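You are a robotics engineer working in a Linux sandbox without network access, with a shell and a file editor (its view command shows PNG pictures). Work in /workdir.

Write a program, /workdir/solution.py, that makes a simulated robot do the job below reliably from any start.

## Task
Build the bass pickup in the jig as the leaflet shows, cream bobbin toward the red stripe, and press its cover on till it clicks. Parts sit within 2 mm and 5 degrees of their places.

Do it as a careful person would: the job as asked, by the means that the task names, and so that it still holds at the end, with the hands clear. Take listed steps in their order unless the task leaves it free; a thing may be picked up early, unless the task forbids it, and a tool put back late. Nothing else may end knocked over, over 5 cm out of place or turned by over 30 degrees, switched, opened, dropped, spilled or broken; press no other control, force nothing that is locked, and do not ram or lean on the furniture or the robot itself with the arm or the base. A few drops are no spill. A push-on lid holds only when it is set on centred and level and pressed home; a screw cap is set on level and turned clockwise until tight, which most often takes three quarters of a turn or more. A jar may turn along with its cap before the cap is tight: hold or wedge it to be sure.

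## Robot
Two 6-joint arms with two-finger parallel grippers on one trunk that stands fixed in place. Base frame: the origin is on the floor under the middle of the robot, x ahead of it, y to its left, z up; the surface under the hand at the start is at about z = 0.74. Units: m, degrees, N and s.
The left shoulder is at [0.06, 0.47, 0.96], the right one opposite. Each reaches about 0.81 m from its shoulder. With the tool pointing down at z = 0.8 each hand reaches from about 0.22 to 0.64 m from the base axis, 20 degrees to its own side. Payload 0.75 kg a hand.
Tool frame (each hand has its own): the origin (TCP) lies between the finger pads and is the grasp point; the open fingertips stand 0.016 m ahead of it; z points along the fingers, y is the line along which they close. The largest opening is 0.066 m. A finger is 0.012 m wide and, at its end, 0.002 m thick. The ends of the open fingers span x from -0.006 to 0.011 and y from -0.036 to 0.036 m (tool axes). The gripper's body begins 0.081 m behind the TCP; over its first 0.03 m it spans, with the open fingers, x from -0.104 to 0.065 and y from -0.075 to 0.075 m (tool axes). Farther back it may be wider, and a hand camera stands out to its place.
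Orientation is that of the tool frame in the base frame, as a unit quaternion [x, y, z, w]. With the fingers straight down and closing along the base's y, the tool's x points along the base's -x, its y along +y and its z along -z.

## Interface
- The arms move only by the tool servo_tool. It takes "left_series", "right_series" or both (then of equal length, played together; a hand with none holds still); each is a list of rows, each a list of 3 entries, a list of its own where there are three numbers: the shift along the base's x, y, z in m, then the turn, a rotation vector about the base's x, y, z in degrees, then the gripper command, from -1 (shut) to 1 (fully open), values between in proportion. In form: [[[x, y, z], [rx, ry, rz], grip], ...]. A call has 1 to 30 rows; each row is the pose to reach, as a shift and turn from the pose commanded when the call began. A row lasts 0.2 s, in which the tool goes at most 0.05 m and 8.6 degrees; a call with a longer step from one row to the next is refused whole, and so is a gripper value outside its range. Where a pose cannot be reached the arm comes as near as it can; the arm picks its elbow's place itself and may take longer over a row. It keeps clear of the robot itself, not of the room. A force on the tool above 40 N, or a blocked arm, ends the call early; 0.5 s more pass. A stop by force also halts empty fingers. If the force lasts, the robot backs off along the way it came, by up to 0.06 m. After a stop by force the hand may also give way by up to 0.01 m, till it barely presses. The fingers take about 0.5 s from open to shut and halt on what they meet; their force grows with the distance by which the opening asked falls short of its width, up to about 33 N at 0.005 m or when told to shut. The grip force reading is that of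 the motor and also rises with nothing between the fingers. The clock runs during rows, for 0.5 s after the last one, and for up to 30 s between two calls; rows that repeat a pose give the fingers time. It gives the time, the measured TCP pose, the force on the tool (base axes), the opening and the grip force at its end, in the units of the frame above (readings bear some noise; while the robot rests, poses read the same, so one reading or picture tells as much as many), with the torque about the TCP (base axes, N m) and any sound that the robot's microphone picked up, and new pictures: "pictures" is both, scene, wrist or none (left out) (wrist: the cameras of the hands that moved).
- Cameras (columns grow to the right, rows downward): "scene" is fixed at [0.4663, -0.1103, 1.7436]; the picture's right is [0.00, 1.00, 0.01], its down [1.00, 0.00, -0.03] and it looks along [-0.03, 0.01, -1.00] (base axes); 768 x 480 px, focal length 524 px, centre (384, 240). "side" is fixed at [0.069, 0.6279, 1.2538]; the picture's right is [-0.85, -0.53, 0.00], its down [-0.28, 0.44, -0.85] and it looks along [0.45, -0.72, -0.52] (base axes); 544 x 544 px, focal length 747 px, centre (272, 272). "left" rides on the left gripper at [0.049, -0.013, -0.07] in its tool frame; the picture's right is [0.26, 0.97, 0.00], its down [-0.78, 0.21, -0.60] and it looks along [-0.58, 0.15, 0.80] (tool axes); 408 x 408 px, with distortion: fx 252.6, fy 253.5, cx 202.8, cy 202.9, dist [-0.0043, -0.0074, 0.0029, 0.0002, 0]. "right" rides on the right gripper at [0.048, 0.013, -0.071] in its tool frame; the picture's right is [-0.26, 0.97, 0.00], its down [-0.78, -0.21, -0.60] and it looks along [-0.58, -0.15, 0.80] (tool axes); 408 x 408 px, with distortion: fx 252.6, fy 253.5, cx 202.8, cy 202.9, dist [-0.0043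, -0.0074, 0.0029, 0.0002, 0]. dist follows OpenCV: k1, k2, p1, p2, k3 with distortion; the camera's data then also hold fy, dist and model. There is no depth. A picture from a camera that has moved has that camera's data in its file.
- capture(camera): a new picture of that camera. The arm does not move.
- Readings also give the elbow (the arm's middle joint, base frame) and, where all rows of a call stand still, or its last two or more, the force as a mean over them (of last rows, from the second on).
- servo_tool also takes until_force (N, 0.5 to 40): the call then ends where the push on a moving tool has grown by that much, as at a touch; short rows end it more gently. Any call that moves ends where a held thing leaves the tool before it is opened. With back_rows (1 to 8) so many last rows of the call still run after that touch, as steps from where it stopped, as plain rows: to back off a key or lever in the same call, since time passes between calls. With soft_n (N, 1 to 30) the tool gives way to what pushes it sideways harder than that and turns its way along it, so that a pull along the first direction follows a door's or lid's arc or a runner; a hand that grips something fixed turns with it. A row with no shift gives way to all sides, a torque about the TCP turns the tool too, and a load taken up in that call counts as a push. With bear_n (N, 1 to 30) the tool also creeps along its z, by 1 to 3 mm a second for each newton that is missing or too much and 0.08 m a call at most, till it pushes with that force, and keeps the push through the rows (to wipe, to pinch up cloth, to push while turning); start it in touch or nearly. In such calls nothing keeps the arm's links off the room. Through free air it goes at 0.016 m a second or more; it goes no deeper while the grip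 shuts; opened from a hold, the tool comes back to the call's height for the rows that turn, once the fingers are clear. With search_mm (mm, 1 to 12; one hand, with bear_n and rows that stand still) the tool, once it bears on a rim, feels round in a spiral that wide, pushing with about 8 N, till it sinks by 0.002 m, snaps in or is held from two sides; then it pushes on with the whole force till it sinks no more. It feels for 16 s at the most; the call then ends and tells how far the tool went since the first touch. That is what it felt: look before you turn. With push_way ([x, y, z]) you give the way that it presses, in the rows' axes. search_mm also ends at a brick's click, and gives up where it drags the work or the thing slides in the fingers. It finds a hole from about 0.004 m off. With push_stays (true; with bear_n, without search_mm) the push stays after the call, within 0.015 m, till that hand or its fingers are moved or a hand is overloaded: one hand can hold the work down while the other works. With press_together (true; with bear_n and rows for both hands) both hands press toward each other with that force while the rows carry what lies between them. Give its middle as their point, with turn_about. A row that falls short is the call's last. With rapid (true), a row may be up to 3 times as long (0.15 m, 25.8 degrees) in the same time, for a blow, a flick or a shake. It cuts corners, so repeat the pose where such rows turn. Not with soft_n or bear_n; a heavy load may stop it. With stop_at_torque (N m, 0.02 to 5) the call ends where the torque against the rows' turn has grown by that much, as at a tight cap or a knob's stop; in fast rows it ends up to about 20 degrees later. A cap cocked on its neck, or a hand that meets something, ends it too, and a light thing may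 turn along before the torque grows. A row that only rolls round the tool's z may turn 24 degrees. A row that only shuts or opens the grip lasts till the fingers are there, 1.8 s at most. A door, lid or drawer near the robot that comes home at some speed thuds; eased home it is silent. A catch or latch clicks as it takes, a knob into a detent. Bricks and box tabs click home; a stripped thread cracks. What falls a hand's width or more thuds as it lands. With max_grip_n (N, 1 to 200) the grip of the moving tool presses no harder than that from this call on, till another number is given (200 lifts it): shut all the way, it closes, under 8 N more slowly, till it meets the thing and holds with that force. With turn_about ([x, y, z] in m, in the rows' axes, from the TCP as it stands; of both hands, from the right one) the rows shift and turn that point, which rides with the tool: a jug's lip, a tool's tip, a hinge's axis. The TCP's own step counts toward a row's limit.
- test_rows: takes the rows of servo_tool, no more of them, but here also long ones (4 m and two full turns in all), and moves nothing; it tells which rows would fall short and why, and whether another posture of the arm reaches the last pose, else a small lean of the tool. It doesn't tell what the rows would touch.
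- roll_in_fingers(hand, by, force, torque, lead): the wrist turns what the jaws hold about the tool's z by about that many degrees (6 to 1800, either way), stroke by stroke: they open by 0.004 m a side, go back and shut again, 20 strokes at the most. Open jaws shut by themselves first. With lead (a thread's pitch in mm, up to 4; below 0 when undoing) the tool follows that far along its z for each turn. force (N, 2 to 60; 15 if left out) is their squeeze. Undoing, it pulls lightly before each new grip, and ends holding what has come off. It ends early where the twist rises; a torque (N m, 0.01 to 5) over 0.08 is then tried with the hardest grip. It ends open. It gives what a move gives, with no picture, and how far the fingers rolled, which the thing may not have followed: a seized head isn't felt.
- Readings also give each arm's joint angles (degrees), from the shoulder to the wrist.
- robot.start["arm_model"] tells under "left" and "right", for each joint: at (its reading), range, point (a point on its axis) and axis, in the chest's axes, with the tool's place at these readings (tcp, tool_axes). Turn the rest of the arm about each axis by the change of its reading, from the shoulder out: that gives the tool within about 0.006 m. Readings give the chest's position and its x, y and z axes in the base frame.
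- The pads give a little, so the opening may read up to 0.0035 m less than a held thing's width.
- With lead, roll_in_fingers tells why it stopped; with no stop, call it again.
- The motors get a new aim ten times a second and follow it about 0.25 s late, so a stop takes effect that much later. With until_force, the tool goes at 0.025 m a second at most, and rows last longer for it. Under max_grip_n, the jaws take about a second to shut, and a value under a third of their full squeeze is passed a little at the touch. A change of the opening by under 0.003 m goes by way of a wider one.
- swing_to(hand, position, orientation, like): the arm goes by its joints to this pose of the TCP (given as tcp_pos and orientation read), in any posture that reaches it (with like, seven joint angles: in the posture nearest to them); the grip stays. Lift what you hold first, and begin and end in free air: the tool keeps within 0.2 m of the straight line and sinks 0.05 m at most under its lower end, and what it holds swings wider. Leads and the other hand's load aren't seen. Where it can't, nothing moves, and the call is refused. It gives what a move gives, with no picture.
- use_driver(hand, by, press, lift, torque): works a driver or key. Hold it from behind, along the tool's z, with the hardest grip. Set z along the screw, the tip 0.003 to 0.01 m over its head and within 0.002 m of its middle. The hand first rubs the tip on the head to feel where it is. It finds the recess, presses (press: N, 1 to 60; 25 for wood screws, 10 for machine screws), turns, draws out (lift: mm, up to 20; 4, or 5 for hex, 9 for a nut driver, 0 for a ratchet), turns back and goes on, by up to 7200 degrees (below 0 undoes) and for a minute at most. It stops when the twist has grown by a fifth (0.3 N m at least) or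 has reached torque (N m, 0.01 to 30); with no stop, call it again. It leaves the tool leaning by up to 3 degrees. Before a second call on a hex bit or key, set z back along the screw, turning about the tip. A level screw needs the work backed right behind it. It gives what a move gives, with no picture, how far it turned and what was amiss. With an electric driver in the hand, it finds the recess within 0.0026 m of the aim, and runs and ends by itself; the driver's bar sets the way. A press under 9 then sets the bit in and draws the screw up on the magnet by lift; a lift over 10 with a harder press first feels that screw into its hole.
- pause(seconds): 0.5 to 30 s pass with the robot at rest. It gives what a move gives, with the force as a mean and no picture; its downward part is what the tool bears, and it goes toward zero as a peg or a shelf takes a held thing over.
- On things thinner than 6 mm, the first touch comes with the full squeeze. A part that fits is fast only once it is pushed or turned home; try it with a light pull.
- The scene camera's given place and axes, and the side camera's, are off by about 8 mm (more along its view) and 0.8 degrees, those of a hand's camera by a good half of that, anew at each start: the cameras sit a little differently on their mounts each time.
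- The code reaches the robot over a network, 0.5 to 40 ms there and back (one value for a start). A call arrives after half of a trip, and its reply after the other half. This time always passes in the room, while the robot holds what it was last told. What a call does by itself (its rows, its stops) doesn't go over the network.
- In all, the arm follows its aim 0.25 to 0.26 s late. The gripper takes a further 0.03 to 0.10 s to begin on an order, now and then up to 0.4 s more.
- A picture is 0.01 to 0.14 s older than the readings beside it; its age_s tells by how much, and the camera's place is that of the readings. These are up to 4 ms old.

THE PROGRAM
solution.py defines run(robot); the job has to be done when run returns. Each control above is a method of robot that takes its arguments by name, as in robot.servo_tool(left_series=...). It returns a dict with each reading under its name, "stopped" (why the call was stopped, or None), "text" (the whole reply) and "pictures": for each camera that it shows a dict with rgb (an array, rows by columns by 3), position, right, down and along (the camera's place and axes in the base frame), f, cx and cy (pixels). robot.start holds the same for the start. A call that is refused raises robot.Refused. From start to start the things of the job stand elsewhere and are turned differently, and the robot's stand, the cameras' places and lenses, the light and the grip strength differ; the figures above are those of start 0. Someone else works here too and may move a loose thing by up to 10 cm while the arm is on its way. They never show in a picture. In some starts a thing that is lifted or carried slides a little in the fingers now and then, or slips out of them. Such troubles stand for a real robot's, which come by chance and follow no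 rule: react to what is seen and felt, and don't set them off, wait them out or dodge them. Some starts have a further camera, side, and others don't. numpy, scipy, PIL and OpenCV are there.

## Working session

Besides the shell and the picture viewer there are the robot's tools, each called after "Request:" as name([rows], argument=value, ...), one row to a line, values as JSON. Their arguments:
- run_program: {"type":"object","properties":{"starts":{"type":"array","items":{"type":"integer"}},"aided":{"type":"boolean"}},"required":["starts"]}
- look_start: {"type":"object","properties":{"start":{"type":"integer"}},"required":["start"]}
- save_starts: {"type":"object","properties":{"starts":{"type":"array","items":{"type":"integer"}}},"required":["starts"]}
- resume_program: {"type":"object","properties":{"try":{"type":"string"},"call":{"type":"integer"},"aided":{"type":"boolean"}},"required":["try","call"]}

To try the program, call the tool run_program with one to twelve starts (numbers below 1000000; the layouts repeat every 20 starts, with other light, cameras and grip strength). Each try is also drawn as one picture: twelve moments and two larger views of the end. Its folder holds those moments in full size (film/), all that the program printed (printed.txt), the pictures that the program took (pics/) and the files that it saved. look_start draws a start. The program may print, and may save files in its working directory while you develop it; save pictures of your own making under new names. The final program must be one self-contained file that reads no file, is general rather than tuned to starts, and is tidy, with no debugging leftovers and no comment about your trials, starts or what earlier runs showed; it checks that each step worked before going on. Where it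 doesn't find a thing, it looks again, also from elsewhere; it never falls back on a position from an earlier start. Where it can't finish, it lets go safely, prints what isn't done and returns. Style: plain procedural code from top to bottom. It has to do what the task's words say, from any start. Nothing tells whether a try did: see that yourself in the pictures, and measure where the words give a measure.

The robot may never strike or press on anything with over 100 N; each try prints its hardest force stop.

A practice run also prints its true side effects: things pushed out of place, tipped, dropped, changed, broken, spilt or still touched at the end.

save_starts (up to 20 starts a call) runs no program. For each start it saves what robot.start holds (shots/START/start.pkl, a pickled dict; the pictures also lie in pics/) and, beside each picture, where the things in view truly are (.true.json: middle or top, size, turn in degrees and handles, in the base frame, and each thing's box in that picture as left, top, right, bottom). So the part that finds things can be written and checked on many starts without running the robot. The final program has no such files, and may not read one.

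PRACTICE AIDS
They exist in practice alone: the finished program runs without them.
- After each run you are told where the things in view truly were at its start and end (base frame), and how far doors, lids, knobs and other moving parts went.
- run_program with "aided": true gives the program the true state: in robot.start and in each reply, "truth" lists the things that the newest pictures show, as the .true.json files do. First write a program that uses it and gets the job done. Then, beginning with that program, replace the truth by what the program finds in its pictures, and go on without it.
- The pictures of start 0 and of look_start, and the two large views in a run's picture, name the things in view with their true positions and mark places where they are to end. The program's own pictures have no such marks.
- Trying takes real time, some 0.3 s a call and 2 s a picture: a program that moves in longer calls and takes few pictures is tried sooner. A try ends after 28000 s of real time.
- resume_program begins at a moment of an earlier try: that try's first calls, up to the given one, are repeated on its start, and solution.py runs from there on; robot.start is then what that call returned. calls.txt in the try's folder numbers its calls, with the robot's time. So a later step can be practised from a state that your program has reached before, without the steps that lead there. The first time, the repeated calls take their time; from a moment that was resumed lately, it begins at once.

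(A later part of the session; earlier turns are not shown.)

Request:
run_program(starts=[40,47,55,44,45,46,49,50,52,54,56,58])

```text
start 40: the program ran to its end; ended at 1271 s after 1028 calls; force stops 0; side effects: none; picture: runs/030_start40/film.png
truly, at the start (base frame, m): pickup base plate middle [0.39, -0.328, 0.762], turned 75.0 degrees; ferrite bar middle [0.463, -0.335, 0.757], turned -86.0 degrees; spacer strip middle [0.498, -0.333, 0.757], turned -86.0 degrees; spacer strip middle [0.529, -0.33, 0.757], turned -86.0 degrees; cream bobbin middle [0.507, 0.081, 0.746], turned 109.0 degrees; gold pole piece middle [0.607, -0.018, 0.752], turned 19.0 degrees; gold pole piece middle [0.438, -0.043, 0.752], turned 79.0 degrees; gold pole piece middle [0.351, 0.21, 0.752], turned -38.0 degrees; gold pole piece middle [0.457, 0.002, 0.752], turned 164.0 degrees; gold pole piece middle [0.41, -0.056, 0.752], turned 173.0 degrees; black bobbin middle [0.578, 0.096, 0.746], turned 87.0 degrees; silver pole piece middle [0.432, 0.267, 0.752], turned 112.0 degrees; silver pole piece middle [0.481, 0.222, 0.752], turned -19.0 degrees; silver pole piece middle [0.34, 0.241, 0.752], turned -109.0 degrees; silver pole piece middle [0.39, 0.014, 0.752], turned -129.0 degrees; silver pole piece middle [0.529, 0.243, 0.752], turned 61.0 degrees
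truly, at the end (base frame, m): pickup base plate middle [0.527, -0.09, 0.766], turned 90.0 degrees; ferrite bar middle [0.528, -0.089, 0.763], turned -90.0 degrees; spacer strip middle [0.509, -0.09, 0.763], turned -90.0 degrees; spacer strip middle [0.546, -0.089, 0.763], turned -90.0 degrees; cream bobbin middle [0.517, -0.09, 0.773], turned 90.0 degrees; gold pole piece middle [0.517, -0.073, 0.772], turned 79.0 degrees; gold pole piece middle [0.516, -0.124, 0.772], turned 168.0 degrees; gold pole piece middle [0.516, -0.056, 0.772], turned -159.0 degrees; gold pole piece middle [0.516, -0.107, 0.772], turned 144.0 degrees; gold pole piece middle [0.516, -0.09, 0.772], turned -38.0 degrees; black bobbin middle [0.538, -0.089, 0.773], turned 90.0 degrees; silver pole piece middle [0.539, -0.073, 0.772], turned -116.0 degrees; silver pole piece middle [0.538, -0.106, 0.772], turned 151.0 degrees; silver pole piece middle [0.538, -0.055, 0.772], turned -83.0 degrees; silver pole piece middle [0.538, -0.124, 0.772], turned 141.0 degrees; silver pole piece middle [0.539, -0.09, 0.772], turned -91.0 degrees
The pickup is built, and its cover has clicked on.

start 47: the program ran to its end; ended at 1137 s after 929 calls; force stops 0; side effects: none; picture: runs/030_start47/film.png
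truly, at the start (base frame, m): pickup base plate middle [0.394, -0.363, 0.762], turned -80.0 degrees; ferrite bar middle [0.455, -0.352, 0.757], turned -80.0 degrees; spacer strip middle [0.49, -0.346, 0.757], turned -80.0 degrees; spacer strip middle [0.52, -0.341, 0.757], turned -80.0 degrees; cream bobbin middle [0.644, 0.172, 0.746], turned 56.0 degrees; gold pole piece middle [0.435, -0.047, 0.752], turned -76.0 degrees; gold pole piece middle [0.392, 0.184, 0.752], turned 57.0 degrees; gold pole piece middle [0.536, 0.129, 0.752], turned -138.0 degrees; gold pole piece middle [0.558, -0.268, 0.752], turned -23.0 degrees; gold pole piece middle [0.525, 0.033, 0.752], turned 128.0 degrees; black bobbin middle [0.429, -0.222, 0.746], turned 89.0 degrees; silver pole piece middle [0.348, 0.158, 0.752], turned -19.0 degrees; silver pole piece middle [0.559, -0.031, 0.752], turned -33.0 degrees; silver pole piece middle [0.436, -0.1, 0.752], turned 66.0 degrees; silver pole piece middle [0.384, -0.113, 0.752], turned -131.0 degrees; silver pole piece middle [0.483, -0.028, 0.752], turned -69.0 degrees
truly, at the end (base frame, m): pickup base plate middle [0.527, -0.14, 0.766], turned 90.0 degrees; ferrite bar middle [0.528, -0.14, 0.763], turned 90.0 degrees; spacer strip middle [0.509, -0.14, 0.763], turned 90.0 degrees; spacer strip middle [0.546, -0.14, 0.763], turned 90.0 degrees; cream bobbin middle [0.517, -0.14, 0.773], turned -90.0 degrees; gold pole piece middle [0.516, -0.174, 0.772], turned -15.0 degrees; gold pole piece middle [0.516, -0.106, 0.772], turned 178.0 degrees; gold pole piece middle [0.516, -0.123, 0.772], turned -169.0 degrees; gold pole piece middle [0.516, -0.157, 0.772], turned 125.0 degrees; gold pole piece middle [0.516, -0.14, 0.772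], turned 175.0 degrees; black bobbin middle [0.538, -0.14, 0.773], turned 90.0 degrees; silver pole piece middle [0.538, -0.106, 0.772], turned -20.0 degrees; silver pole piece middle [0.538, -0.174, 0.772], turned -2.0 degrees; silver pole piece middle [0.538, -0.157, 0.772], turned 11.0 degrees; silver pole piece middle [0.538, -0.123, 0.772], turned -177.0 degrees; silver pole piece middle [0.538, -0.14, 0.772], turned -38.0 degrees
The pickup is built, and its cover has clicked on.

start 55: the program ran to its end; ended at 1444 s after 1255 calls; force stops 0; side effects: none; picture: runs/030_start55/film.png
truly, at the start (base frame, m): pickup base plate middle [0.322, -0.018, 0.748], turned 108.0 degrees; ferrite bar middle [0.393, -0.152, 0.757], turned -78.0 degrees; spacer strip middle [0.427, -0.145, 0.757], turned -78.0 degrees; spacer strip middle [0.457, -0.138, 0.757], turned -78.0 degrees; cream bobbin middle [0.613, 0.311, 0.746], turned 117.0 degrees; gold pole piece middle [0.503, 0.18, 0.752], turned -136.0 degrees; gold pole piece middle [0.333, 0.372, 0.752], turned -69.0 degrees; gold pole piece middle [0.4, 0.003, 0.752], turned 178.0 degrees; gold pole piece middle [0.466, 0.169, 0.752], turned -132.0 degrees; gold pole piece middle [0.361, 0.332, 0.752], turned -42.0 degrees; black bobbin middle [0.557, 0.048, 0.746], turned 68.0 degrees; silver pole piece middle [0.395, -0.027, 0.752], turned 48.0 degrees; silver pole piece middle [0.548, 0.3, 0.752], turned 4.0 degrees; silver pole piece middle [0.293, 0.368, 0.752], turned -161.0 degrees; silver pole piece middle [0.283, 0.176, 0.752], turned 139.0 degrees; silver pole piece middle [0.302, 0.286, 0.752], turned -77.0 degrees
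truly, at the end (base frame, m): pickup base plate middle [0.477, 0.01, 0.766], turned 90.0 degrees; ferrite bar middle [0.478, 0.01, 0.763], turned -90.0 degrees; spacer strip middle [0.459, 0.009, 0.763], turned 90.0 degrees; spacer strip middle [0.496, 0.009, 0.763], turned 90.0 degrees; cream bobbin middle [0.466, 0.009, 0.773], turned 90.0 degrees; gold pole piece middle [0.466, 0.01, 0.772], turned -111.0 degrees; gold pole piece middle [0.466, 0.044, 0.772], turned 96.0 degrees; gold pole piece middle [0.466, -0.024, 0.772], turned -151.0 degrees; gold pole piece middle [0.466, -0.007, 0.772], turned 141.0 degrees; gold pole piece middle [0.466, 0.027, 0.772], turned -167.0 degrees; black bobbin middle [0.488, 0.009, 0.773], turned 90.0 degrees; silver pole piece middle [0.488, -0.024, 0.772], turned 17.0 degrees; silver pole piece middle [0.488, -0.007, 0.772], turned 49.0 degrees; silver pole piece middle [0.488, 0.044, 0.772], turned -72.0 degrees; silver pole piece middle [0.488, 0.027, 0.772], turned -102.0 degrees; silver pole piece middle [0.488, 0.01, 0.772], turned 30.0 degrees
Trying again: the ferrite bar doesn't sit right.
Trying again: the ferrite bar doesn't sit right.
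Trying again: the ferrite bar doesn't sit right.
Trying again: the silver pole isn't where it was.
Trying again: the right arm stopped in row 4 (right hand): the held thing left the tool.
The pickup is built, and its cover has clicked on.

start 44: the program ran to its end; ended at 1064 s after 901 calls; force stops 0; side effects: none; picture: runs/030_start44/film.png
truly, at the start (base frame, m): pickup base plate middle [0.426, -0.308, 0.762], turned -101.0 degrees; ferrite bar middle [0.487, -0.32, 0.757], turned -101.0 degrees; spacer strip middle [0.521, -0.326, 0.757], turned -101.0 degrees; spacer strip middle [0.552, -0.332, 0.757], turned -101.0 degrees; cream bobbin middle [0.346, -0.267, 0.746], turned -105.0 degrees; gold pole piece middle [0.469, -0.033, 0.752], turned 6.0 degrees; gold pole piece middle [0.484, 0.017, 0.752], turned -84.0 degrees; gold pole piece middle [0.309, 0.206, 0.752], turned 75.0 degrees; gold pole piece middle [0.385, 0.213, 0.752], turned -109.0 degrees; gold pole piece middle [0.393, -0.08, 0.752], turned -8.0 degrees; black bobbin middle [0.486, 0.132, 0.746], turned 170.0 degrees; silver pole piece middle [0.329, -0.165, 0.752], turned 50.0 degrees; silver pole piece middle [0.366, -0.063, 0.752], turned -123.0 degrees; silver pole piece middle [0.29, -0.175, 0.752], turned 143.0 degrees; silver pole piece middle [0.292, 0.023, 0.752], turned 40.0 degrees; silver pole piece middle [0.531, -0.036, 0.752], turned 8.0 degrees
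truly, at the end (base frame, m): pickup base plate middle [0.478, -0.139, 0.766], turned -90.0 degrees; ferrite bar middle [0.478, -0.14, 0.763], turned -90.0 degrees; spacer strip middle [0.496, -0.139, 0.763], turned -90.0 degrees; spacer strip middle [0.459, -0.14, 0.763], turned -90.0 degrees; cream bobbin middle [0.467, -0.14, 0.773], turned 90.0 degrees; gold pole piece middle [0.466, -0.156, 0.772], turned 126.0 degrees; gold pole piece middle [0.466, -0.139, 0.772], turned -39.0 degrees; gold pole piece middle [0.466, -0.106, 0.772], turned -179.0 degrees; gold pole piece middle [0.466, -0.122, 0.772], turned -170.0 degrees; gold pole piece middle [0.467, -0.173, 0.772], turned 143.0 degrees; black bobbin middle [0.489, -0.14, 0.773], turned 90.0 degrees; silver pole piece middle [0.489, -0.139, 0.772], turned 170.0 degrees; silver pole piece middle [0.488, -0.156, 0.772], turned -138.0 degrees; silver pole piece middle [0.489, -0.106, 0.772], turned 37.0 degrees; silver pole piece middle [0.488, -0.123, 0.772], turned -62.0 degrees; silver pole piece middle [0.489, -0.173, 0.772], turned -65.0 degrees
The pickup is built, and its cover has clicked on.

start 45: the program ran to its end; ended at 1162 s after 804 calls; force stops 0; side effects: none; picture: runs/030_start45/film.png
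truly, at the start (base frame, m): pickup base plate middle [0.346, -0.042, 0.756], turned -82.0 degrees; ferrite bar middle [0.406, -0.39, 0.757], turned -58.0 degrees; spacer strip middle [0.435, -0.371, 0.757], turned -58.0 degrees; spacer strip middle [0.462, -0.355, 0.757], turned -58.0 degrees; cream bobbin middle [0.554, -0.103, 0.746], turned -94.0 degrees; gold pole piece middle [0.46, 0.141, 0.752], turned 36.0 degrees; gold pole piece middle [0.319, 0.037, 0.752], turned 65.0 degrees; gold pole piece middle [0.454, 0.074, 0.752], turned -123.0 degrees; gold pole piece middle [0.609, 0.1, 0.752], turned 161.0 degrees; gold pole piece middle [0.358, -0.169, 0.752], turned -61.0 degrees; black bobbin middle [0.512, 0.023, 0.746], turned -177.0 degrees; silver pole piece middle [0.32, -0.221, 0.752], turned 20.0 degrees; silver pole piece middle [0.543, 0.079, 0.752], turned 140.0 degrees; silver pole piece middle [0.437, -0.024, 0.752], turned 40.0 degrees; silver pole piece middle [0.291, 0.016, 0.752], turned 158.0 degrees; silver pole piece middle [0.334, -0.131, 0.752], turned -79.0 degrees
truly, at the end (base frame, m): pickup base plate middle [0.477, -0.14, 0.766], turned -90.0 degrees; ferrite bar middle [0.477, -0.14, 0.763], turned -90.0 degrees; spacer strip middle [0.459, -0.14, 0.763], turned 90.0 degrees; spacer strip middle [0.496, -0.14, 0.763], turned 90.0 degrees; cream bobbin middle [0.406, -0.146, 0.751], turned -96.0 degrees; gold pole piece middle [0.46, 0.141, 0.752], turned 36.0 degrees; gold pole piece middle [0.319, 0.037, 0.752], turned 65.0 degrees; gold pole piece middle [0.454, 0.074, 0.752], turned -123.0 degrees; gold pole piece middle [0.609, 0.1, 0.752], turned 161.0 degrees; gold pole piece middle [0.358, -0.169, 0.752], turned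 -61.0 degrees; black bobbin middle [0.485, -0.146, 0.773], turned -89.0 degrees; silver pole piece middle [0.32, -0.221, 0.752], turned 20.0 degrees; silver pole piece middle [0.543, 0.079, 0.752], turned 140.0 degrees; silver pole piece middle [0.437, -0.024, 0.752], turned 40.0 degrees; silver pole piece middle [0.291, 0.016, 0.752], turned 158.0 degrees; silver pole piece middle [0.334, -0.131, 0.752], turned -79.0 degrees
Trying again: the cream bobbin doesn't show in its place.
Trying again: no loose cream bobbin is in sight.
Trying again: no loose cream bobbin is in sight.
Trying again: no loose cream bobbin is in sight.
Trying again: no loose cream bobbin is in sight.
Trying again: no loose cream bobbin is in sight.
Trying again: no loose cream bobbin is in sight.
Trying again: no loose cream bobbin is in sight.
Trying again: no loose cream bobbin is in sight.
Trying again: no loose cream bobbin is in sight.
Trying again: no loose cream bobbin is in sight.
Trying again: no loose cream bobbin is in sight.
Giving up: the cream bobbin couldn't be put in. Not done: cream bobbin, silver pole, silver pole, silver pole, silver pole, silver pole, gold pole, gold pole, gold pole, gold pole, gold pole, cover

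start 46: the program ran to its end; ended at 996 s after 804 calls; force stops 0; side effects: none; picture: runs/030_start46/film.png
truly, at the start (base frame, m): pickup base plate middle [0.372, -0.07, 0.748], turned -95.0 degrees; ferrite bar middle [0.483, -0.249, 0.757], turned -96.0 degrees; spacer strip middle [0.518, -0.253, 0.757], turned -96.0 degrees; spacer strip middle [0.549, -0.257, 0.757], turned -96.0 degrees; cream bobbin middle [0.517, 0.202, 0.746], turned -78.0 degrees; gold pole piece middle [0.379, 0.251, 0.752], turned -137.0 degrees; gold pole piece middle [0.294, 0.221, 0.752], turned -68.0 degrees; gold pole piece middle [0.548, -0.127, 0.752], turned 180.0 degrees; gold pole piece middle [0.418, 0.228, 0.752], turned -87.0 degrees; gold pole piece middle [0.551, 0.03, 0.752], turned -30.0 degrees; black bobbin middle [0.564, -0.041, 0.746], turned 87.0 degrees; silver pole piece middle [0.48, 0.004, 0.752], turned -162.0 degrees; silver pole piece middle [0.374, -0.174, 0.752], turned 94.0 degrees; silver pole piece middle [0.292, -0.059, 0.752], turned -44.0 degrees; silver pole piece middle [0.333, -0.215, 0.752], turned -40.0 degrees; silver pole piece middle [0.359, 0.005, 0.752], turned -50.0 degrees
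truly, at the end (base frame, m): pickup base plate middle [0.477, -0.09, 0.766], turned -90.0 degrees; ferrite bar middle [0.477, -0.09, 0.763], turned 90.0 degrees; spacer strip middle [0.496, -0.089, 0.763], turned 90.0 degrees; spacer strip middle [0.459, -0.09, 0.763], turned 90.0 degrees; cream bobbin middle [0.467, -0.09, 0.773], turned -90.0 degrees; gold pole piece middle [0.466, -0.073, 0.772], turned -91.0 degrees; gold pole piece middle [0.466, -0.055, 0.772], turned -24.0 degrees; gold pole piece middle [0.467, -0.124, 0.772], turned 76.0 degrees; gold pole piece middle [0.466, -0.09, 0.772], turned -14.0 degrees; gold pole piece middle [0.466, -0.107, 0.772], turned 0.0 degrees; black bobbin middle [0.488, -0.09, 0.773], turned 90.0 degrees; silver pole piece middle [0.488, -0.124, 0.772], turned 138.0 degrees; silver pole piece middle [0.488, -0.107, 0.772], turned 124.0 degrees; silver pole piece middle [0.488, -0.056, 0.772], turned -59.0 degrees; silver pole piece middle [0.488, -0.073, 0.772], turned 6.0 degrees; silver pole piece middle [0.488, -0.09, 0.772], turned -19.0 degrees
The pickup is built, and its cover has clicked on.

start 49: the program ran to its end; ended at 1141 s after 800 calls; force stops 0; side effects: none; picture: runs/030_start49/film.png
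truly, at the start (base frame, m): pickup base plate middle [0.305, -0.197, 0.759], turned 60.0 degrees; ferrite bar middle [0.387, -0.186, 0.757], turned -118.0 degrees; spacer strip middle [0.418, -0.202, 0.757], turned -118.0 degrees; spacer strip middle [0.445, -0.217, 0.757], turned -118.0 degrees; cream bobbin middle [0.534, 0.426, 0.746], turned -90.0 degrees; gold pole piece middle [0.301, 0.047, 0.752], turned 28.0 degrees; gold pole piece middle [0.658, 0.296, 0.752], turned -130.0 degrees; gold pole piece middle [0.289, 0.274, 0.752], turned -82.0 degrees; gold pole piece middle [0.304, 0.239, 0.752], turned -155.0 degrees; gold pole piece middle [0.468, 0.274, 0.752], turned 42.0 degrees; black bobbin middle [0.507, 0.163, 0.746], turned -15.0 degrees; silver pole piece middle [0.301, 0.166, 0.752], turned 46.0 degrees; silver pole piece middle [0.463, 0.22, 0.752], turned -136.0 degrees; silver pole piece middle [0.382, 0.027, 0.752], turned -48.0 degrees; silver pole piece middle [0.354, 0.085, 0.752], turned -30.0 degrees; silver pole piece middle [0.346, 0.057, 0.752], turned 43.0 degrees
truly, at the end (base frame, m): pickup base plate middle [0.477, 0.06, 0.766], turned -90.0 degrees; ferrite bar middle [0.477, 0.06, 0.763], turned 90.0 degrees; spacer strip middle [0.495, 0.059, 0.763], turned 90.0 degrees; spacer strip middle [0.458, 0.059, 0.763], turned 90.0 degrees; cream bobbin middle [0.492, 0.415, 0.751], turned -99.0 degrees; gold pole piece middle [0.301, 0.047, 0.752], turned 28.0 degrees; gold pole piece middle [0.658, 0.296, 0.752], turned -130.0 degrees; gold pole piece middle [0.289, 0.274, 0.752], turned -82.0 degrees; gold pole piece middle [0.304, 0.239, 0.752], turned -155.0 degrees; gold pole piece middle [0.468, 0.274, 0.752],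 turned 42.0 degrees; black bobbin middle [0.488, 0.059, 0.773], turned -90.0 degrees; silver pole piece middle [0.301, 0.166, 0.752], turned 46.0 degrees; silver pole piece middle [0.463, 0.22, 0.752], turned -136.0 degrees; silver pole piece middle [0.382, 0.027, 0.752], turned -48.0 degrees; silver pole piece middle [0.354, 0.085, 0.752], turned -30.0 degrees; silver pole piece middle [0.346, 0.057, 0.752], turned 43.0 degrees
Trying again: the left arm stopped in row 9 (left hand): the held thing left the tool.
Trying again: the left arm stopped in row 5 (left hand): the held thing left the tool.
Trying again: no loose cream bobbin is in sight.
Trying again: no loose cream bobbin is in sight.
Trying again: no loose cream bobbin is in sight.
Trying again: no loose cream bobbin is in sight.
Trying again: no loose cream bobbin is in sight.
Trying again: no loose cream bobbin is in sight.
Trying again: no loose cream bobbin is in sight.
Trying again: no loose cream bobbin is in sight.
Trying again: no loose cream bobbin is in sight.
Trying again: no loose cream bobbin is in sight.
Giving up: the cream bobbin couldn't be put in. Not done: cream bobbin, silver pole, silver pole, silver pole, silver pole, silver pole, gold pole, gold pole, gold pole, gold pole, gold pole, cover

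start 50: the program ran to its end; ended at 1142 s after 780 calls; force stops 0; side effects: none; picture: runs/030_start50/film.png
truly, at the start (base frame, m): pickup base plate middle [0.547, -0.113, 0.748], turned 89.0 degrees; ferrite bar middle [0.455, -0.276, 0.757], turned -76.0 degrees; spacer strip middle [0.489, -0.267, 0.757], turned -76.0 degrees; spacer strip middle [0.519, -0.26, 0.757], turned -76.0 degrees; cream bobbin middle [0.585, 0.273, 0.746], turned 137.0 degrees; gold pole piece middle [0.529, 0.085, 0.752], turned 5.0 degrees; gold pole piece middle [0.346, 0.314, 0.752], turned 5.0 degrees; gold pole piece middle [0.318, 0.275, 0.752], turned -13.0 degrees; gold pole piece middle [0.388, -0.016, 0.752], turned -81.0 degrees; gold pole piece middle [0.428, 0.105, 0.752], turned -88.0 degrees; black bobbin middle [0.495, 0.149, 0.746], turned -34.0 degrees; silver pole piece middle [0.453, 0.211, 0.752], turned -3.0 degrees; silver pole piece middle [0.291, 0.071, 0.752], turned -47.0 degrees; silver pole piece middle [0.488, 0.217, 0.752], turned 178.0 degrees; silver pole piece middle [0.405, 0.034, 0.752], turned -150.0 degrees; silver pole piece middle [0.391, 0.275, 0.752], turned 110.0 degrees
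truly, at the end (base frame, m): pickup base plate middle [0.477, -0.04, 0.766], turned 90.0 degrees; ferrite bar middle [0.477, -0.041, 0.763], turned 90.0 degrees; spacer strip middle [0.459, -0.041, 0.763], turned 90.0 degrees; spacer strip middle [0.496, -0.041, 0.763], turned 90.0 degrees; cream bobbin middle [0.52, 0.088, 0.751], turned 132.0 degrees; gold pole piece middle [0.51, 0.07, 0.745], turned -61.0 degrees; gold pole piece middle [0.346, 0.314, 0.752], turned 5.0 degrees; gold pole piece middle [0.318, 0.275, 0.752], turned -13.0 degrees; gold pole piece middle [0.388, -0.016, 0.752], turned -81.0 degrees; gold pole piece middle [0.428, 0.105, 0.752], turned -88.0 degrees; black bobbin middle [0.489, -0.041, 0.773], turned -90.0 degrees; silver pole piece middle [0.453, 0.211, 0.752], turned -3.0 degrees; silver pole piece middle [0.291, 0.071, 0.752], turned -47.0 degrees; silver pole piece middle [0.488, 0.217, 0.752], turned 178.0 degrees; silver pole piece middle [0.405, 0.034, 0.752], turned -150.0 degrees; silver pole piece middle [0.391, 0.275, 0.752], turned 110.0 degrees
Trying again: the black bobbin isn't where it was.
Trying again: the left arm stopped in row 11 (left hand): the held thing left the tool.
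Trying again: no loose cream bobbin is in sight.
Trying again: no loose cream bobbin is in sight.
Trying again: no loose cream bobbin is in sight.
Trying again: no loose cream bobbin is in sight.
Trying again: no loose cream bobbin is in sight.
Trying again: no loose cream bobbin is in sight.
Trying again: no loose cream bobbin is in sight.
Trying again: no loose cream bobbin is in sight.
Trying again: no loose cream bobbin is in sight.
Trying again: no loose cream bobbin is in sight.
Trying again: no loose cream bobbin is in sight.
Giving up: the cream bobbin couldn't be put in. Not done: cream bobbin, silver pole, silver pole, silver pole, silver pole, silver pole, gold pole, gold pole, gold pole, gold pole, gold pole, cover

start 52: the program ran to its end; ended at 1006 s after 897 calls; force stops 0; side effects: none; picture: runs/030_start52/film.png
truly, at the start (base frame, m): pickup base plate middle [0.359, -0.125, 0.748], turned 159.0 degrees; ferrite bar middle [0.398, -0.257, 0.757], turned -81.0 degrees; spacer strip middle [0.433, -0.251, 0.757], turned -81.0 degrees; spacer strip middle [0.463, -0.246, 0.757], turned -81.0 degrees; cream bobbin middle [0.603, 0.27, 0.746], turned 118.0 degrees; gold pole piece middle [0.505, 0.22, 0.752], turned -167.0 degrees; gold pole piece middle [0.445, 0.275, 0.752], turned -112.0 degrees; gold pole piece middle [0.556, 0.116, 0.752], turned 95.0 degrees; gold pole piece middle [0.309, 0.198, 0.752], turned 127.0 degrees; gold pole piece middle [0.292, 0.08, 0.752], turned 12.0 degrees; black bobbin middle [0.336, -0.001, 0.746], turned -43.0 degrees; silver pole piece middle [0.549, 0.154, 0.752], turned 57.0 degrees; silver pole piece middle [0.459, 0.102, 0.752], turned -45.0 degrees; silver pole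 piece middle [0.377, 0.298, 0.752], turned 158.0 degrees; silver pole piece middle [0.543, 0.073, 0.752], turned -161.0 degrees; silver pole piece middle [0.458, 0.136, 0.752], turned -171.0 degrees
truly, at the end (base frame, m): pickup base plate middle [0.477, -0.039, 0.766], turned 90.0 degrees; ferrite bar middle [0.478, -0.039, 0.763], turned 90.0 degrees; spacer strip middle [0.459, -0.04, 0.763], turned 90.0 degrees; spacer strip middle [0.496, -0.04, 0.763], turned 90.0 degrees; cream bobbin middle [0.467, -0.04, 0.773], turned 90.0 degrees; gold pole piece middle [0.467, -0.04, 0.772], turned 58.0 degrees; gold pole piece middle [0.466, -0.006, 0.772], turned -18.0 degrees; gold pole piece middle [0.466, -0.074, 0.772], turned 63.0 degrees; gold pole piece middle [0.466, -0.023, 0.772], turned -98.0 degrees; gold pole piece middle [0.467, -0.057, 0.772], turned -31.0 degrees; black bobbin middle [0.488, -0.04, 0.773], turned -90.0 degrees; silver pole piece middle [0.488, -0.023, 0.772], turned 89.0 degrees; silver pole piece middle [0.488, -0.056, 0.772], turned -150.0 degrees; silver pole piece middle [0.489, -0.006, 0.772], turned -168.0 degrees; silver pole piece middle [0.489, -0.074, 0.772], turned 167.0 degrees; silver pole piece middle [0.488, -0.04, 0.772], turned 32.0 degrees
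The pickup is built, and its cover has clicked on.

start 54: the program ran to its end; ended at 1706 s after 1342 calls; force stops 3, the hardest at 51 N; side effects: none; picture: runs/030_start54/film.png
truly, at the start (base frame, m): pickup base plate middle [0.335, -0.03, 0.748], turned -20.0 degrees; ferrite bar middle [0.387, -0.27, 0.757], turned -64.0 degrees; spacer strip middle [0.419, -0.255, 0.757], turned -64.0 degrees; spacer strip middle [0.447, -0.241, 0.757], turned -64.0 degrees; cream bobbin middle [0.516, 0.273, 0.746], turned -170.0 degrees; gold pole piece middle [0.397, 0.036, 0.752], turned 2.0 degrees; gold pole piece middle [0.429, 0.183, 0.752], turned 60.0 degrees; gold pole piece middle [0.672, 0.24, 0.752], turned -106.0 degrees; gold pole piece middle [0.375, -0.144, 0.752], turned -172.0 degrees; gold pole piece middle [0.549, -0.013, 0.752], turned 71.0 degrees; black bobbin middle [0.531, 0.13, 0.746], turned 76.0 degrees; silver pole piece middle [0.498, 0.215, 0.752], turned -130.0 degrees; silver pole piece middle [0.412, -0.035, 0.752], turned 40.0 degrees; silver pole piece middle [0.444, 0.307, 0.752], turned 43.0 degrees; silver pole piece middle [0.35, -0.1, 0.752], turned 101.0 degrees; silver pole piece middle [0.438, 0.087, 0.752], turned 120.0 degrees
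truly, at the end (base frame, m): pickup base plate middle [0.477, -0.04, 0.766], turned 90.0 degrees; ferrite bar middle [0.476, -0.04, 0.763], turned -90.0 degrees; spacer strip middle [0.458, -0.04, 0.763], turned -90.0 degrees; spacer strip middle [0.495, -0.04, 0.763], turned -90.0 degrees; cream bobbin middle [0.465, -0.039, 0.773], turned -90.0 degrees; gold pole piece middle [0.465, -0.056, 0.772], turned 3.0 degrees; gold pole piece middle [0.465, -0.022, 0.772], turned -168.0 degrees; gold pole piece middle [0.717, 0.305, 0.745], turned 129.0 degrees; gold pole piece middle [0.465, -0.039, 0.772], turned -96.0 degrees; gold pole piece middle [0.465, -0.073, 0.772], turned 172.0 degrees; black bobbin middle [0.488, -0.04, 0.773], turned 90.0 degrees; silver pole piece middle [0.488, -0.023, 0.772], turned -54.0 degrees; silver pole piece middle [0.488, -0.074, 0.772], turned 74.0 degrees; silver pole piece middle [0.487, -0.006, 0.772], turned 143.0 degrees; silver pole piece middle [0.487, -0.04, 0.772], turned -90.0 degrees; silver pole piece middle [0.488, -0.057, 0.772], turned 40.0 degrees
Trying again: the gold pole doesn't go into its place.
Trying again: the left arm stopped in row 4 (left hand): the force on the tool passed its limit at 40 N (the readings are from after the stop).
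Trying again: the left arm stopped in row 8 (left hand): the force on the tool passed its limit at 43 N (the readings are from after the stop).
Trying again: the left arm stopped in row 8 (left hand): the force on the tool passed its limit at 51 N (the readings are from after the stop).
Trying again: something is in the way of the gold pole.
Trying again: the gold pole isn't where it was.
Trying again: no loose gold pole is in sight.
Trying again: no loose gold pole is in sight.
Trying again: no loose gold pole is in sight.
Trying again: no loose gold pole is in sight.
Trying again: the gold pole isn't where it was.
Trying again: no loose gold pole is in sight.
Trying again: no loose gold pole is in sight.
Giving up: the gold pole couldn't be put in. Not done: gold pole, cover

start 56: the program ran to its end; ended at 1290 s after 1050 calls; force stops 0; side effects: none; picture: runs/030_start56/film.png
truly, at the start (base frame, m): pickup base plate middle [0.421, -0.436, 0.748], turned -173.0 degrees; ferrite bar middle [0.455, -0.34, 0.757], turned -93.0 degrees; spacer strip middle [0.49, -0.342, 0.757], turned -93.0 degrees; spacer strip middle [0.521, -0.343, 0.757], turned -93.0 degrees; cream bobbin middle [0.57, 0.092, 0.746], turned -176.0 degrees; gold pole piece middle [0.604, -0.119, 0.752], turned -152.0 degrees; gold pole piece middle [0.407, -0.176, 0.752], turned 90.0 degrees; gold pole piece middle [0.59, 0.152, 0.752], turned -99.0 degrees; gold pole piece middle [0.339, 0.192, 0.752], turned -142.0 degrees; gold pole piece middle [0.468, -0.253, 0.752], turned -161.0 degrees; black bobbin middle [0.399, -0.109, 0.746], turned 138.0 degrees; silver pole piece middle [0.416, -0.262, 0.752], turned 89.0 degrees; silver pole piece middle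 [0.477, 0.163, 0.752], turned -59.0 degrees; silver pole piece middle [0.343, 0.163, 0.752], turned -83.0 degrees; silver pole piece middle [0.434, -0.198, 0.752], turned -75.0 degrees; silver pole piece middle [0.609, -0.243, 0.752], turned 124.0 degrees
truly, at the end (base frame, m): pickup base plate middle [0.527, -0.14, 0.766], turned 90.0 degrees; ferrite bar middle [0.528, -0.14, 0.763], turned 90.0 degrees; spacer strip middle [0.509, -0.139, 0.763], turned 90.0 degrees; spacer strip middle [0.546, -0.14, 0.763], turned 90.0 degrees; cream bobbin middle [0.517, -0.14, 0.773], turned -90.0 degrees; gold pole piece middle [0.516, -0.174, 0.772], turned -140.0 degrees; gold pole piece middle [0.517, -0.157, 0.772], turned 135.0 degrees; gold pole piece middle [0.517, -0.123, 0.772], turned 111.0 degrees; gold pole piece middle [0.517, -0.106, 0.772], turned 100.0 degrees; gold pole piece middle [0.517, -0.14, 0.772], turned 167.0 degrees; black bobbin middle [0.539, -0.14, 0.773], turned -90.0 degrees; silver pole piece middle [0.539, -0.14, 0.772], turned -148.0 degrees; silver pole piece middle [0.539, -0.123, 0.772], turned -16.0 degrees; silver pole piece middle [0.539, -0.106, 0.772], turned 171.0 degrees; silver pole piece middle [0.539, -0.174, 0.772], turned -150.0 degrees; silver pole piece middle [0.539, -0.157, 0.772], turned 8.0 degrees
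The pickup is built, and its cover has clicked on.

start 58: the program ran to its end; ended at 1189 s after 798 calls; force stops 0; side effects: none; picture: runs/030_start58/film.png
truly, at the start (base frame, m): pickup base plate middle [0.318, 0.007, 0.748], turned -74.0 degrees; ferrite bar middle [0.448, -0.209, 0.757], turned -83.0 degrees; spacer strip middle [0.482, -0.205, 0.757], turned -83.0 degrees; spacer strip middle [0.513, -0.201, 0.757], turned -83.0 degrees; cream bobbin middle [0.293, -0.082, 0.746], turned -83.0 degrees; gold pole piece middle [0.372, -0.096, 0.752], turned -62.0 degrees; gold pole piece middle [0.443, 0.125, 0.752], turned 109.0 degrees; gold pole piece middle [0.285, 0.188, 0.752], turned 105.0 degrees; gold pole piece middle [0.499, 0.094, 0.752], turned 112.0 degrees; gold pole piece middle [0.435, 0.169, 0.752], turned 50.0 degrees; black bobbin middle [0.516, 0.285, 0.746], turned 174.0 degrees; silver pole piece middle [0.395, 0.029, 0.752], turned -170.0 degrees; silver pole piece middle [0.413, 0.084, 0.752], turned 84.0 degrees; silver pole piece middle [0.527, -0.044, 0.752], turned -7.0 degrees; silver pole piece middle [0.455, 0.241, 0.752], turned -58.0 degrees; silver pole piece middle [0.298, 0.089, 0.752], turned -137.0 degrees
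truly, at the end (base frame, m): pickup base plate middle [0.477, -0.04, 0.766], turned 90.0 degrees; ferrite bar middle [0.476, -0.04, 0.763], turned 90.0 degrees; spacer strip middle [0.495, -0.039, 0.763], turned 90.0 degrees; spacer strip middle [0.458, -0.04, 0.763], turned 90.0 degrees; cream bobbin middle [0.465, -0.039, 0.773], turned 90.0 degrees; gold pole piece middle [0.372, -0.096, 0.752], turned -62.0 degrees; gold pole piece middle [0.443, 0.125, 0.752], turned 109.0 degrees; gold pole piece middle [0.285, 0.188, 0.752], turned 105.0 degrees; gold pole piece middle [0.499, 0.094, 0.752], turned 112.0 degrees; gold pole piece middle [0.435, 0.169, 0.752], turned 50.0 degrees; black bobbin middle [0.488, -0.04, 0.773], turned 90.0 degrees; silver pole piece middle [0.395, 0.029, 0.752], turned -170.0 degrees; silver pole piece middle [0.413, 0.084, 0.752], turned 84.0 degrees; silver pole piece middle [0.527, -0.044, 0.752], turned -7.0 degrees; silver pole piece middle [0.455, 0.241, 0.752], turned -58.0 degrees; silver pole piece middle [0.298, 0.089, 0.752], turned -137.0 degrees
Trying again: no hand can get at the silver pole.
Trying again: no hand can get at the silver pole.
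Trying again: no hand can get at the silver pole.
Trying again: no hand can get at the silver pole.
Trying again: no hand can get at the silver pole.
Trying again: no hand can get at the silver pole.
Trying again: no hand can get at the silver pole.
Trying again: no hand can get at the silver pole.
Trying again: no hand can get at the silver pole.
Trying again: no hand can get at the silver pole.
Trying again: no hand can get at the silver pole.
Trying again: no hand can get at the silver pole.
Giving up: the silver pole couldn't be put in. Not done: silver pole, silver pole, silver pole, silver pole, silver pole, gold pole, gold pole, gold pole, gold pole, gold pole, cover
```

```bash
cd /workdir; python st.py 030 700
```

```text
030_start40 | 86 baR -0.2 | 131 feR -0.1 | 179 spR -1.0 | 214 spR -0.2 | 251 blL> | 284 blR -0.0 | 325 crL> | 348 crR -1.0 | 382 siR -1.4 | 424 siL> | 448 siR -0.2 | 505 siL> | 537 siR -0.8 | 600 siL> | 627 siR -3.1 | 691 siL -3.2 | 747 goR -0.1 | 785 goR -3.4 (1.6,0.0) | 821 goR -1.4 | 865 goR -0.0 | 907 goL -1.0 | 959 coR -0.1 (0.6,1.6) *snap press | 1028
030_start44 | 75 baR -1.0 | 113 feR -1.6 | 148 spR -0.1 | 191 spR 0.6 | 224 blL> | 250 blR -0.0 | 289 crR -0.7 (1.6,1.1) | 338 siR -2.5 | 387 siR -2.8 | 426 siR -0.1 | 471 siR -0.5 | 523 siR -1.8 | 561 goR -2.8 | 602 goR -0.5 | 641 goR -0.6 | 678 goL -3.5 | 738 goL -1.4 | 807 coR> | 833 coR -1.7 (1.3,2.1) *snap press | 901
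030_start45 | 75 baR -0.8 | 115 feR -0.5 | 154 spR -0.6 | 198 spR -0.7 | 241 blR -0.1 | 288 crR w5.9 0.3 !notseated !unseen !unseen !unseen !unseen !unseen !unseen !unseen !unseen !unseen !unseen !unseen | 804
030_start46 | 83 baR -1.1 | 121 feR -0.2 | 170 spR -0.8 | 210 spR -0.2 | 250 blR -0.2 | 282 crL -0.3 | 317 siR -0.7 | 357 siR -1.2 | 390 siR -2.5 | 425 siR -0.4 | 472 siR -0.9 | 521 goR -0.1 | 553 goL -2.6 | 586 goL -1.4 | 637 goL -1.4 | 685 goL -4.2 | 721 coR -1.3 (0.8,1.8) *snap press | 804
030_start47 | 75 baR -1.3 | 117 feR -0.1 | 156 spR w2.1 -0.6 | 204 spR 0.3 | 245 blR -0.0 | 282 crL> | 308 crR -0.7 (1.4,1.1) | 348 siR -2.4 | 401 siR -2.2 | 452 siR -2.4 | 493 siR -0.8 | 553 siR -2.6 | 596 goR -0.2 | 636 goR -1.6 (1.3,0.0) | 672 goR -0.0 | 721 goL> | 747 goR -0.7 | 785 goL> | 816 goR -0.5 | 859 coR -1.3 (1.0,1.9) *snap press | 929
030_start49 | 74 baR> | 99 baL -0.1 | 146 feR -0.7 | 186 spR 0.1 | 221 spR 0.2 | 277 blL -0.2 | 327 crL !slip | 384 crL !slip !unseen !unseen !unseen !unseen !unseen !unseen !unseen !unseen !unseen !unseen | 800
030_start50 | 83 baR -0.5 | 116 feR -1.2 | 147 spR -0.9 | 198 spR -0.2 | 242 blL !gone | 287 blL 0.3 | 326 crL !slip !unseen !unseen !unseen !unseen !unseen !unseen !unseen !unseen !unseen !unseen !unseen | 780
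030_start52 | 76 baR -0.9 | 119 feR -0.7 (0.7,2.0) | 167 spR -1.3 | 214 spR w5.3 5.1 -0.5 | 274 blR -0.2 | 313 crL -0.3 | 364 siL -2.7 | 415 siL -0.9 | 468 siL -0.8 | 522 siL -0.6 | 558 siL -3.5 | 596 goL -2.1 | 640 goR -0.2 | 686 goL -1.9 | 733 goL -1.9 | 781 goL -3.5 | 825 coR -0.5 (0.7,1.7) *snap press | 897
030_start54 | 81 baR -1.2 | 128 feR -0.2 | 164 spR w2.0 -2.2 | 210 spR -1.3 | 247 blL -0.2 | 296 crL -0.0 | 332 siR -0.2 | 381 siR -2.6 | 422 siR -1.2 | 466 siL -0.2 | 509 siL -0.3 | 575 goR -0.2 | 630 goR -3.7 | 666 goR 7.4 5.9 !nogo | 755 goR -2.1 | 807 goL -0.3 | 863 goL !force | 867 goL !force | 869 goL !force | 922 goR !blocked | 1006 goR !gone !unseen !unseen !unseen !unseen | 1249 goR !gone !unseen !unseen | 1342
030_start55 | 72 baL -0.5 | 121 feR 0.2 (0.8,6.3) !sit | 178 feL -0.2 (1.8,4.4) !sit | 215 feL -0.1 (1.8,4.5) !sit | 293 feL -0.5 | 347 spR -1.1 | 392 spR -0.1 | 451 blR -0.2 | 482 crL -0.8 | 539 siR -0.0 | 576 siL -0.1 | 615 siL -1.0 | 661 siL -4.2 | 712 siR !gone | 764 siR !slip | 831 siL -0.1 | 880 goR -0.9 | 927 goL -1.2 | 996 goL -2.1 | 1060 goL -2.1 | 1118 goL -4.4 | 1180 coR -1.6 (0.4,2.8) *snap press | 1255
030_start56 | 76 baR -0.6 | 116 feR -0.1 | 161 spR -0.9 | 210 spR -0.6 | 258 blR -0.8 | 303 crL> | 329 crR -0.9 | 367 siR -0.3 | 404 siR -2.8 | 475 siR -1.9 | 519 siL> | 552 siR -1.0 | 596 siR -1.1 | 650 goR -1.1 | 689 goR -0.5 | 725 goR -2.3 | 771 goL> | 803 goR -0.4 | 857 goL> | 888 goR -1.4 | 939 coR w13.6 12.2 -1.1 (1.3,2.0) *snap press | 1050
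030_start58 | 79 baR -0.4 | 115 feR w5.6 -0.5 | 157 spR -0.6 | 206 spR w2.6 -0.5 | 257 blL -0.1 | 318 crR -0.0 !noplan !noplan !noplan !noplan !noplan !noplan !noplan !noplan !noplan !noplan !noplan !noplan | 798
```

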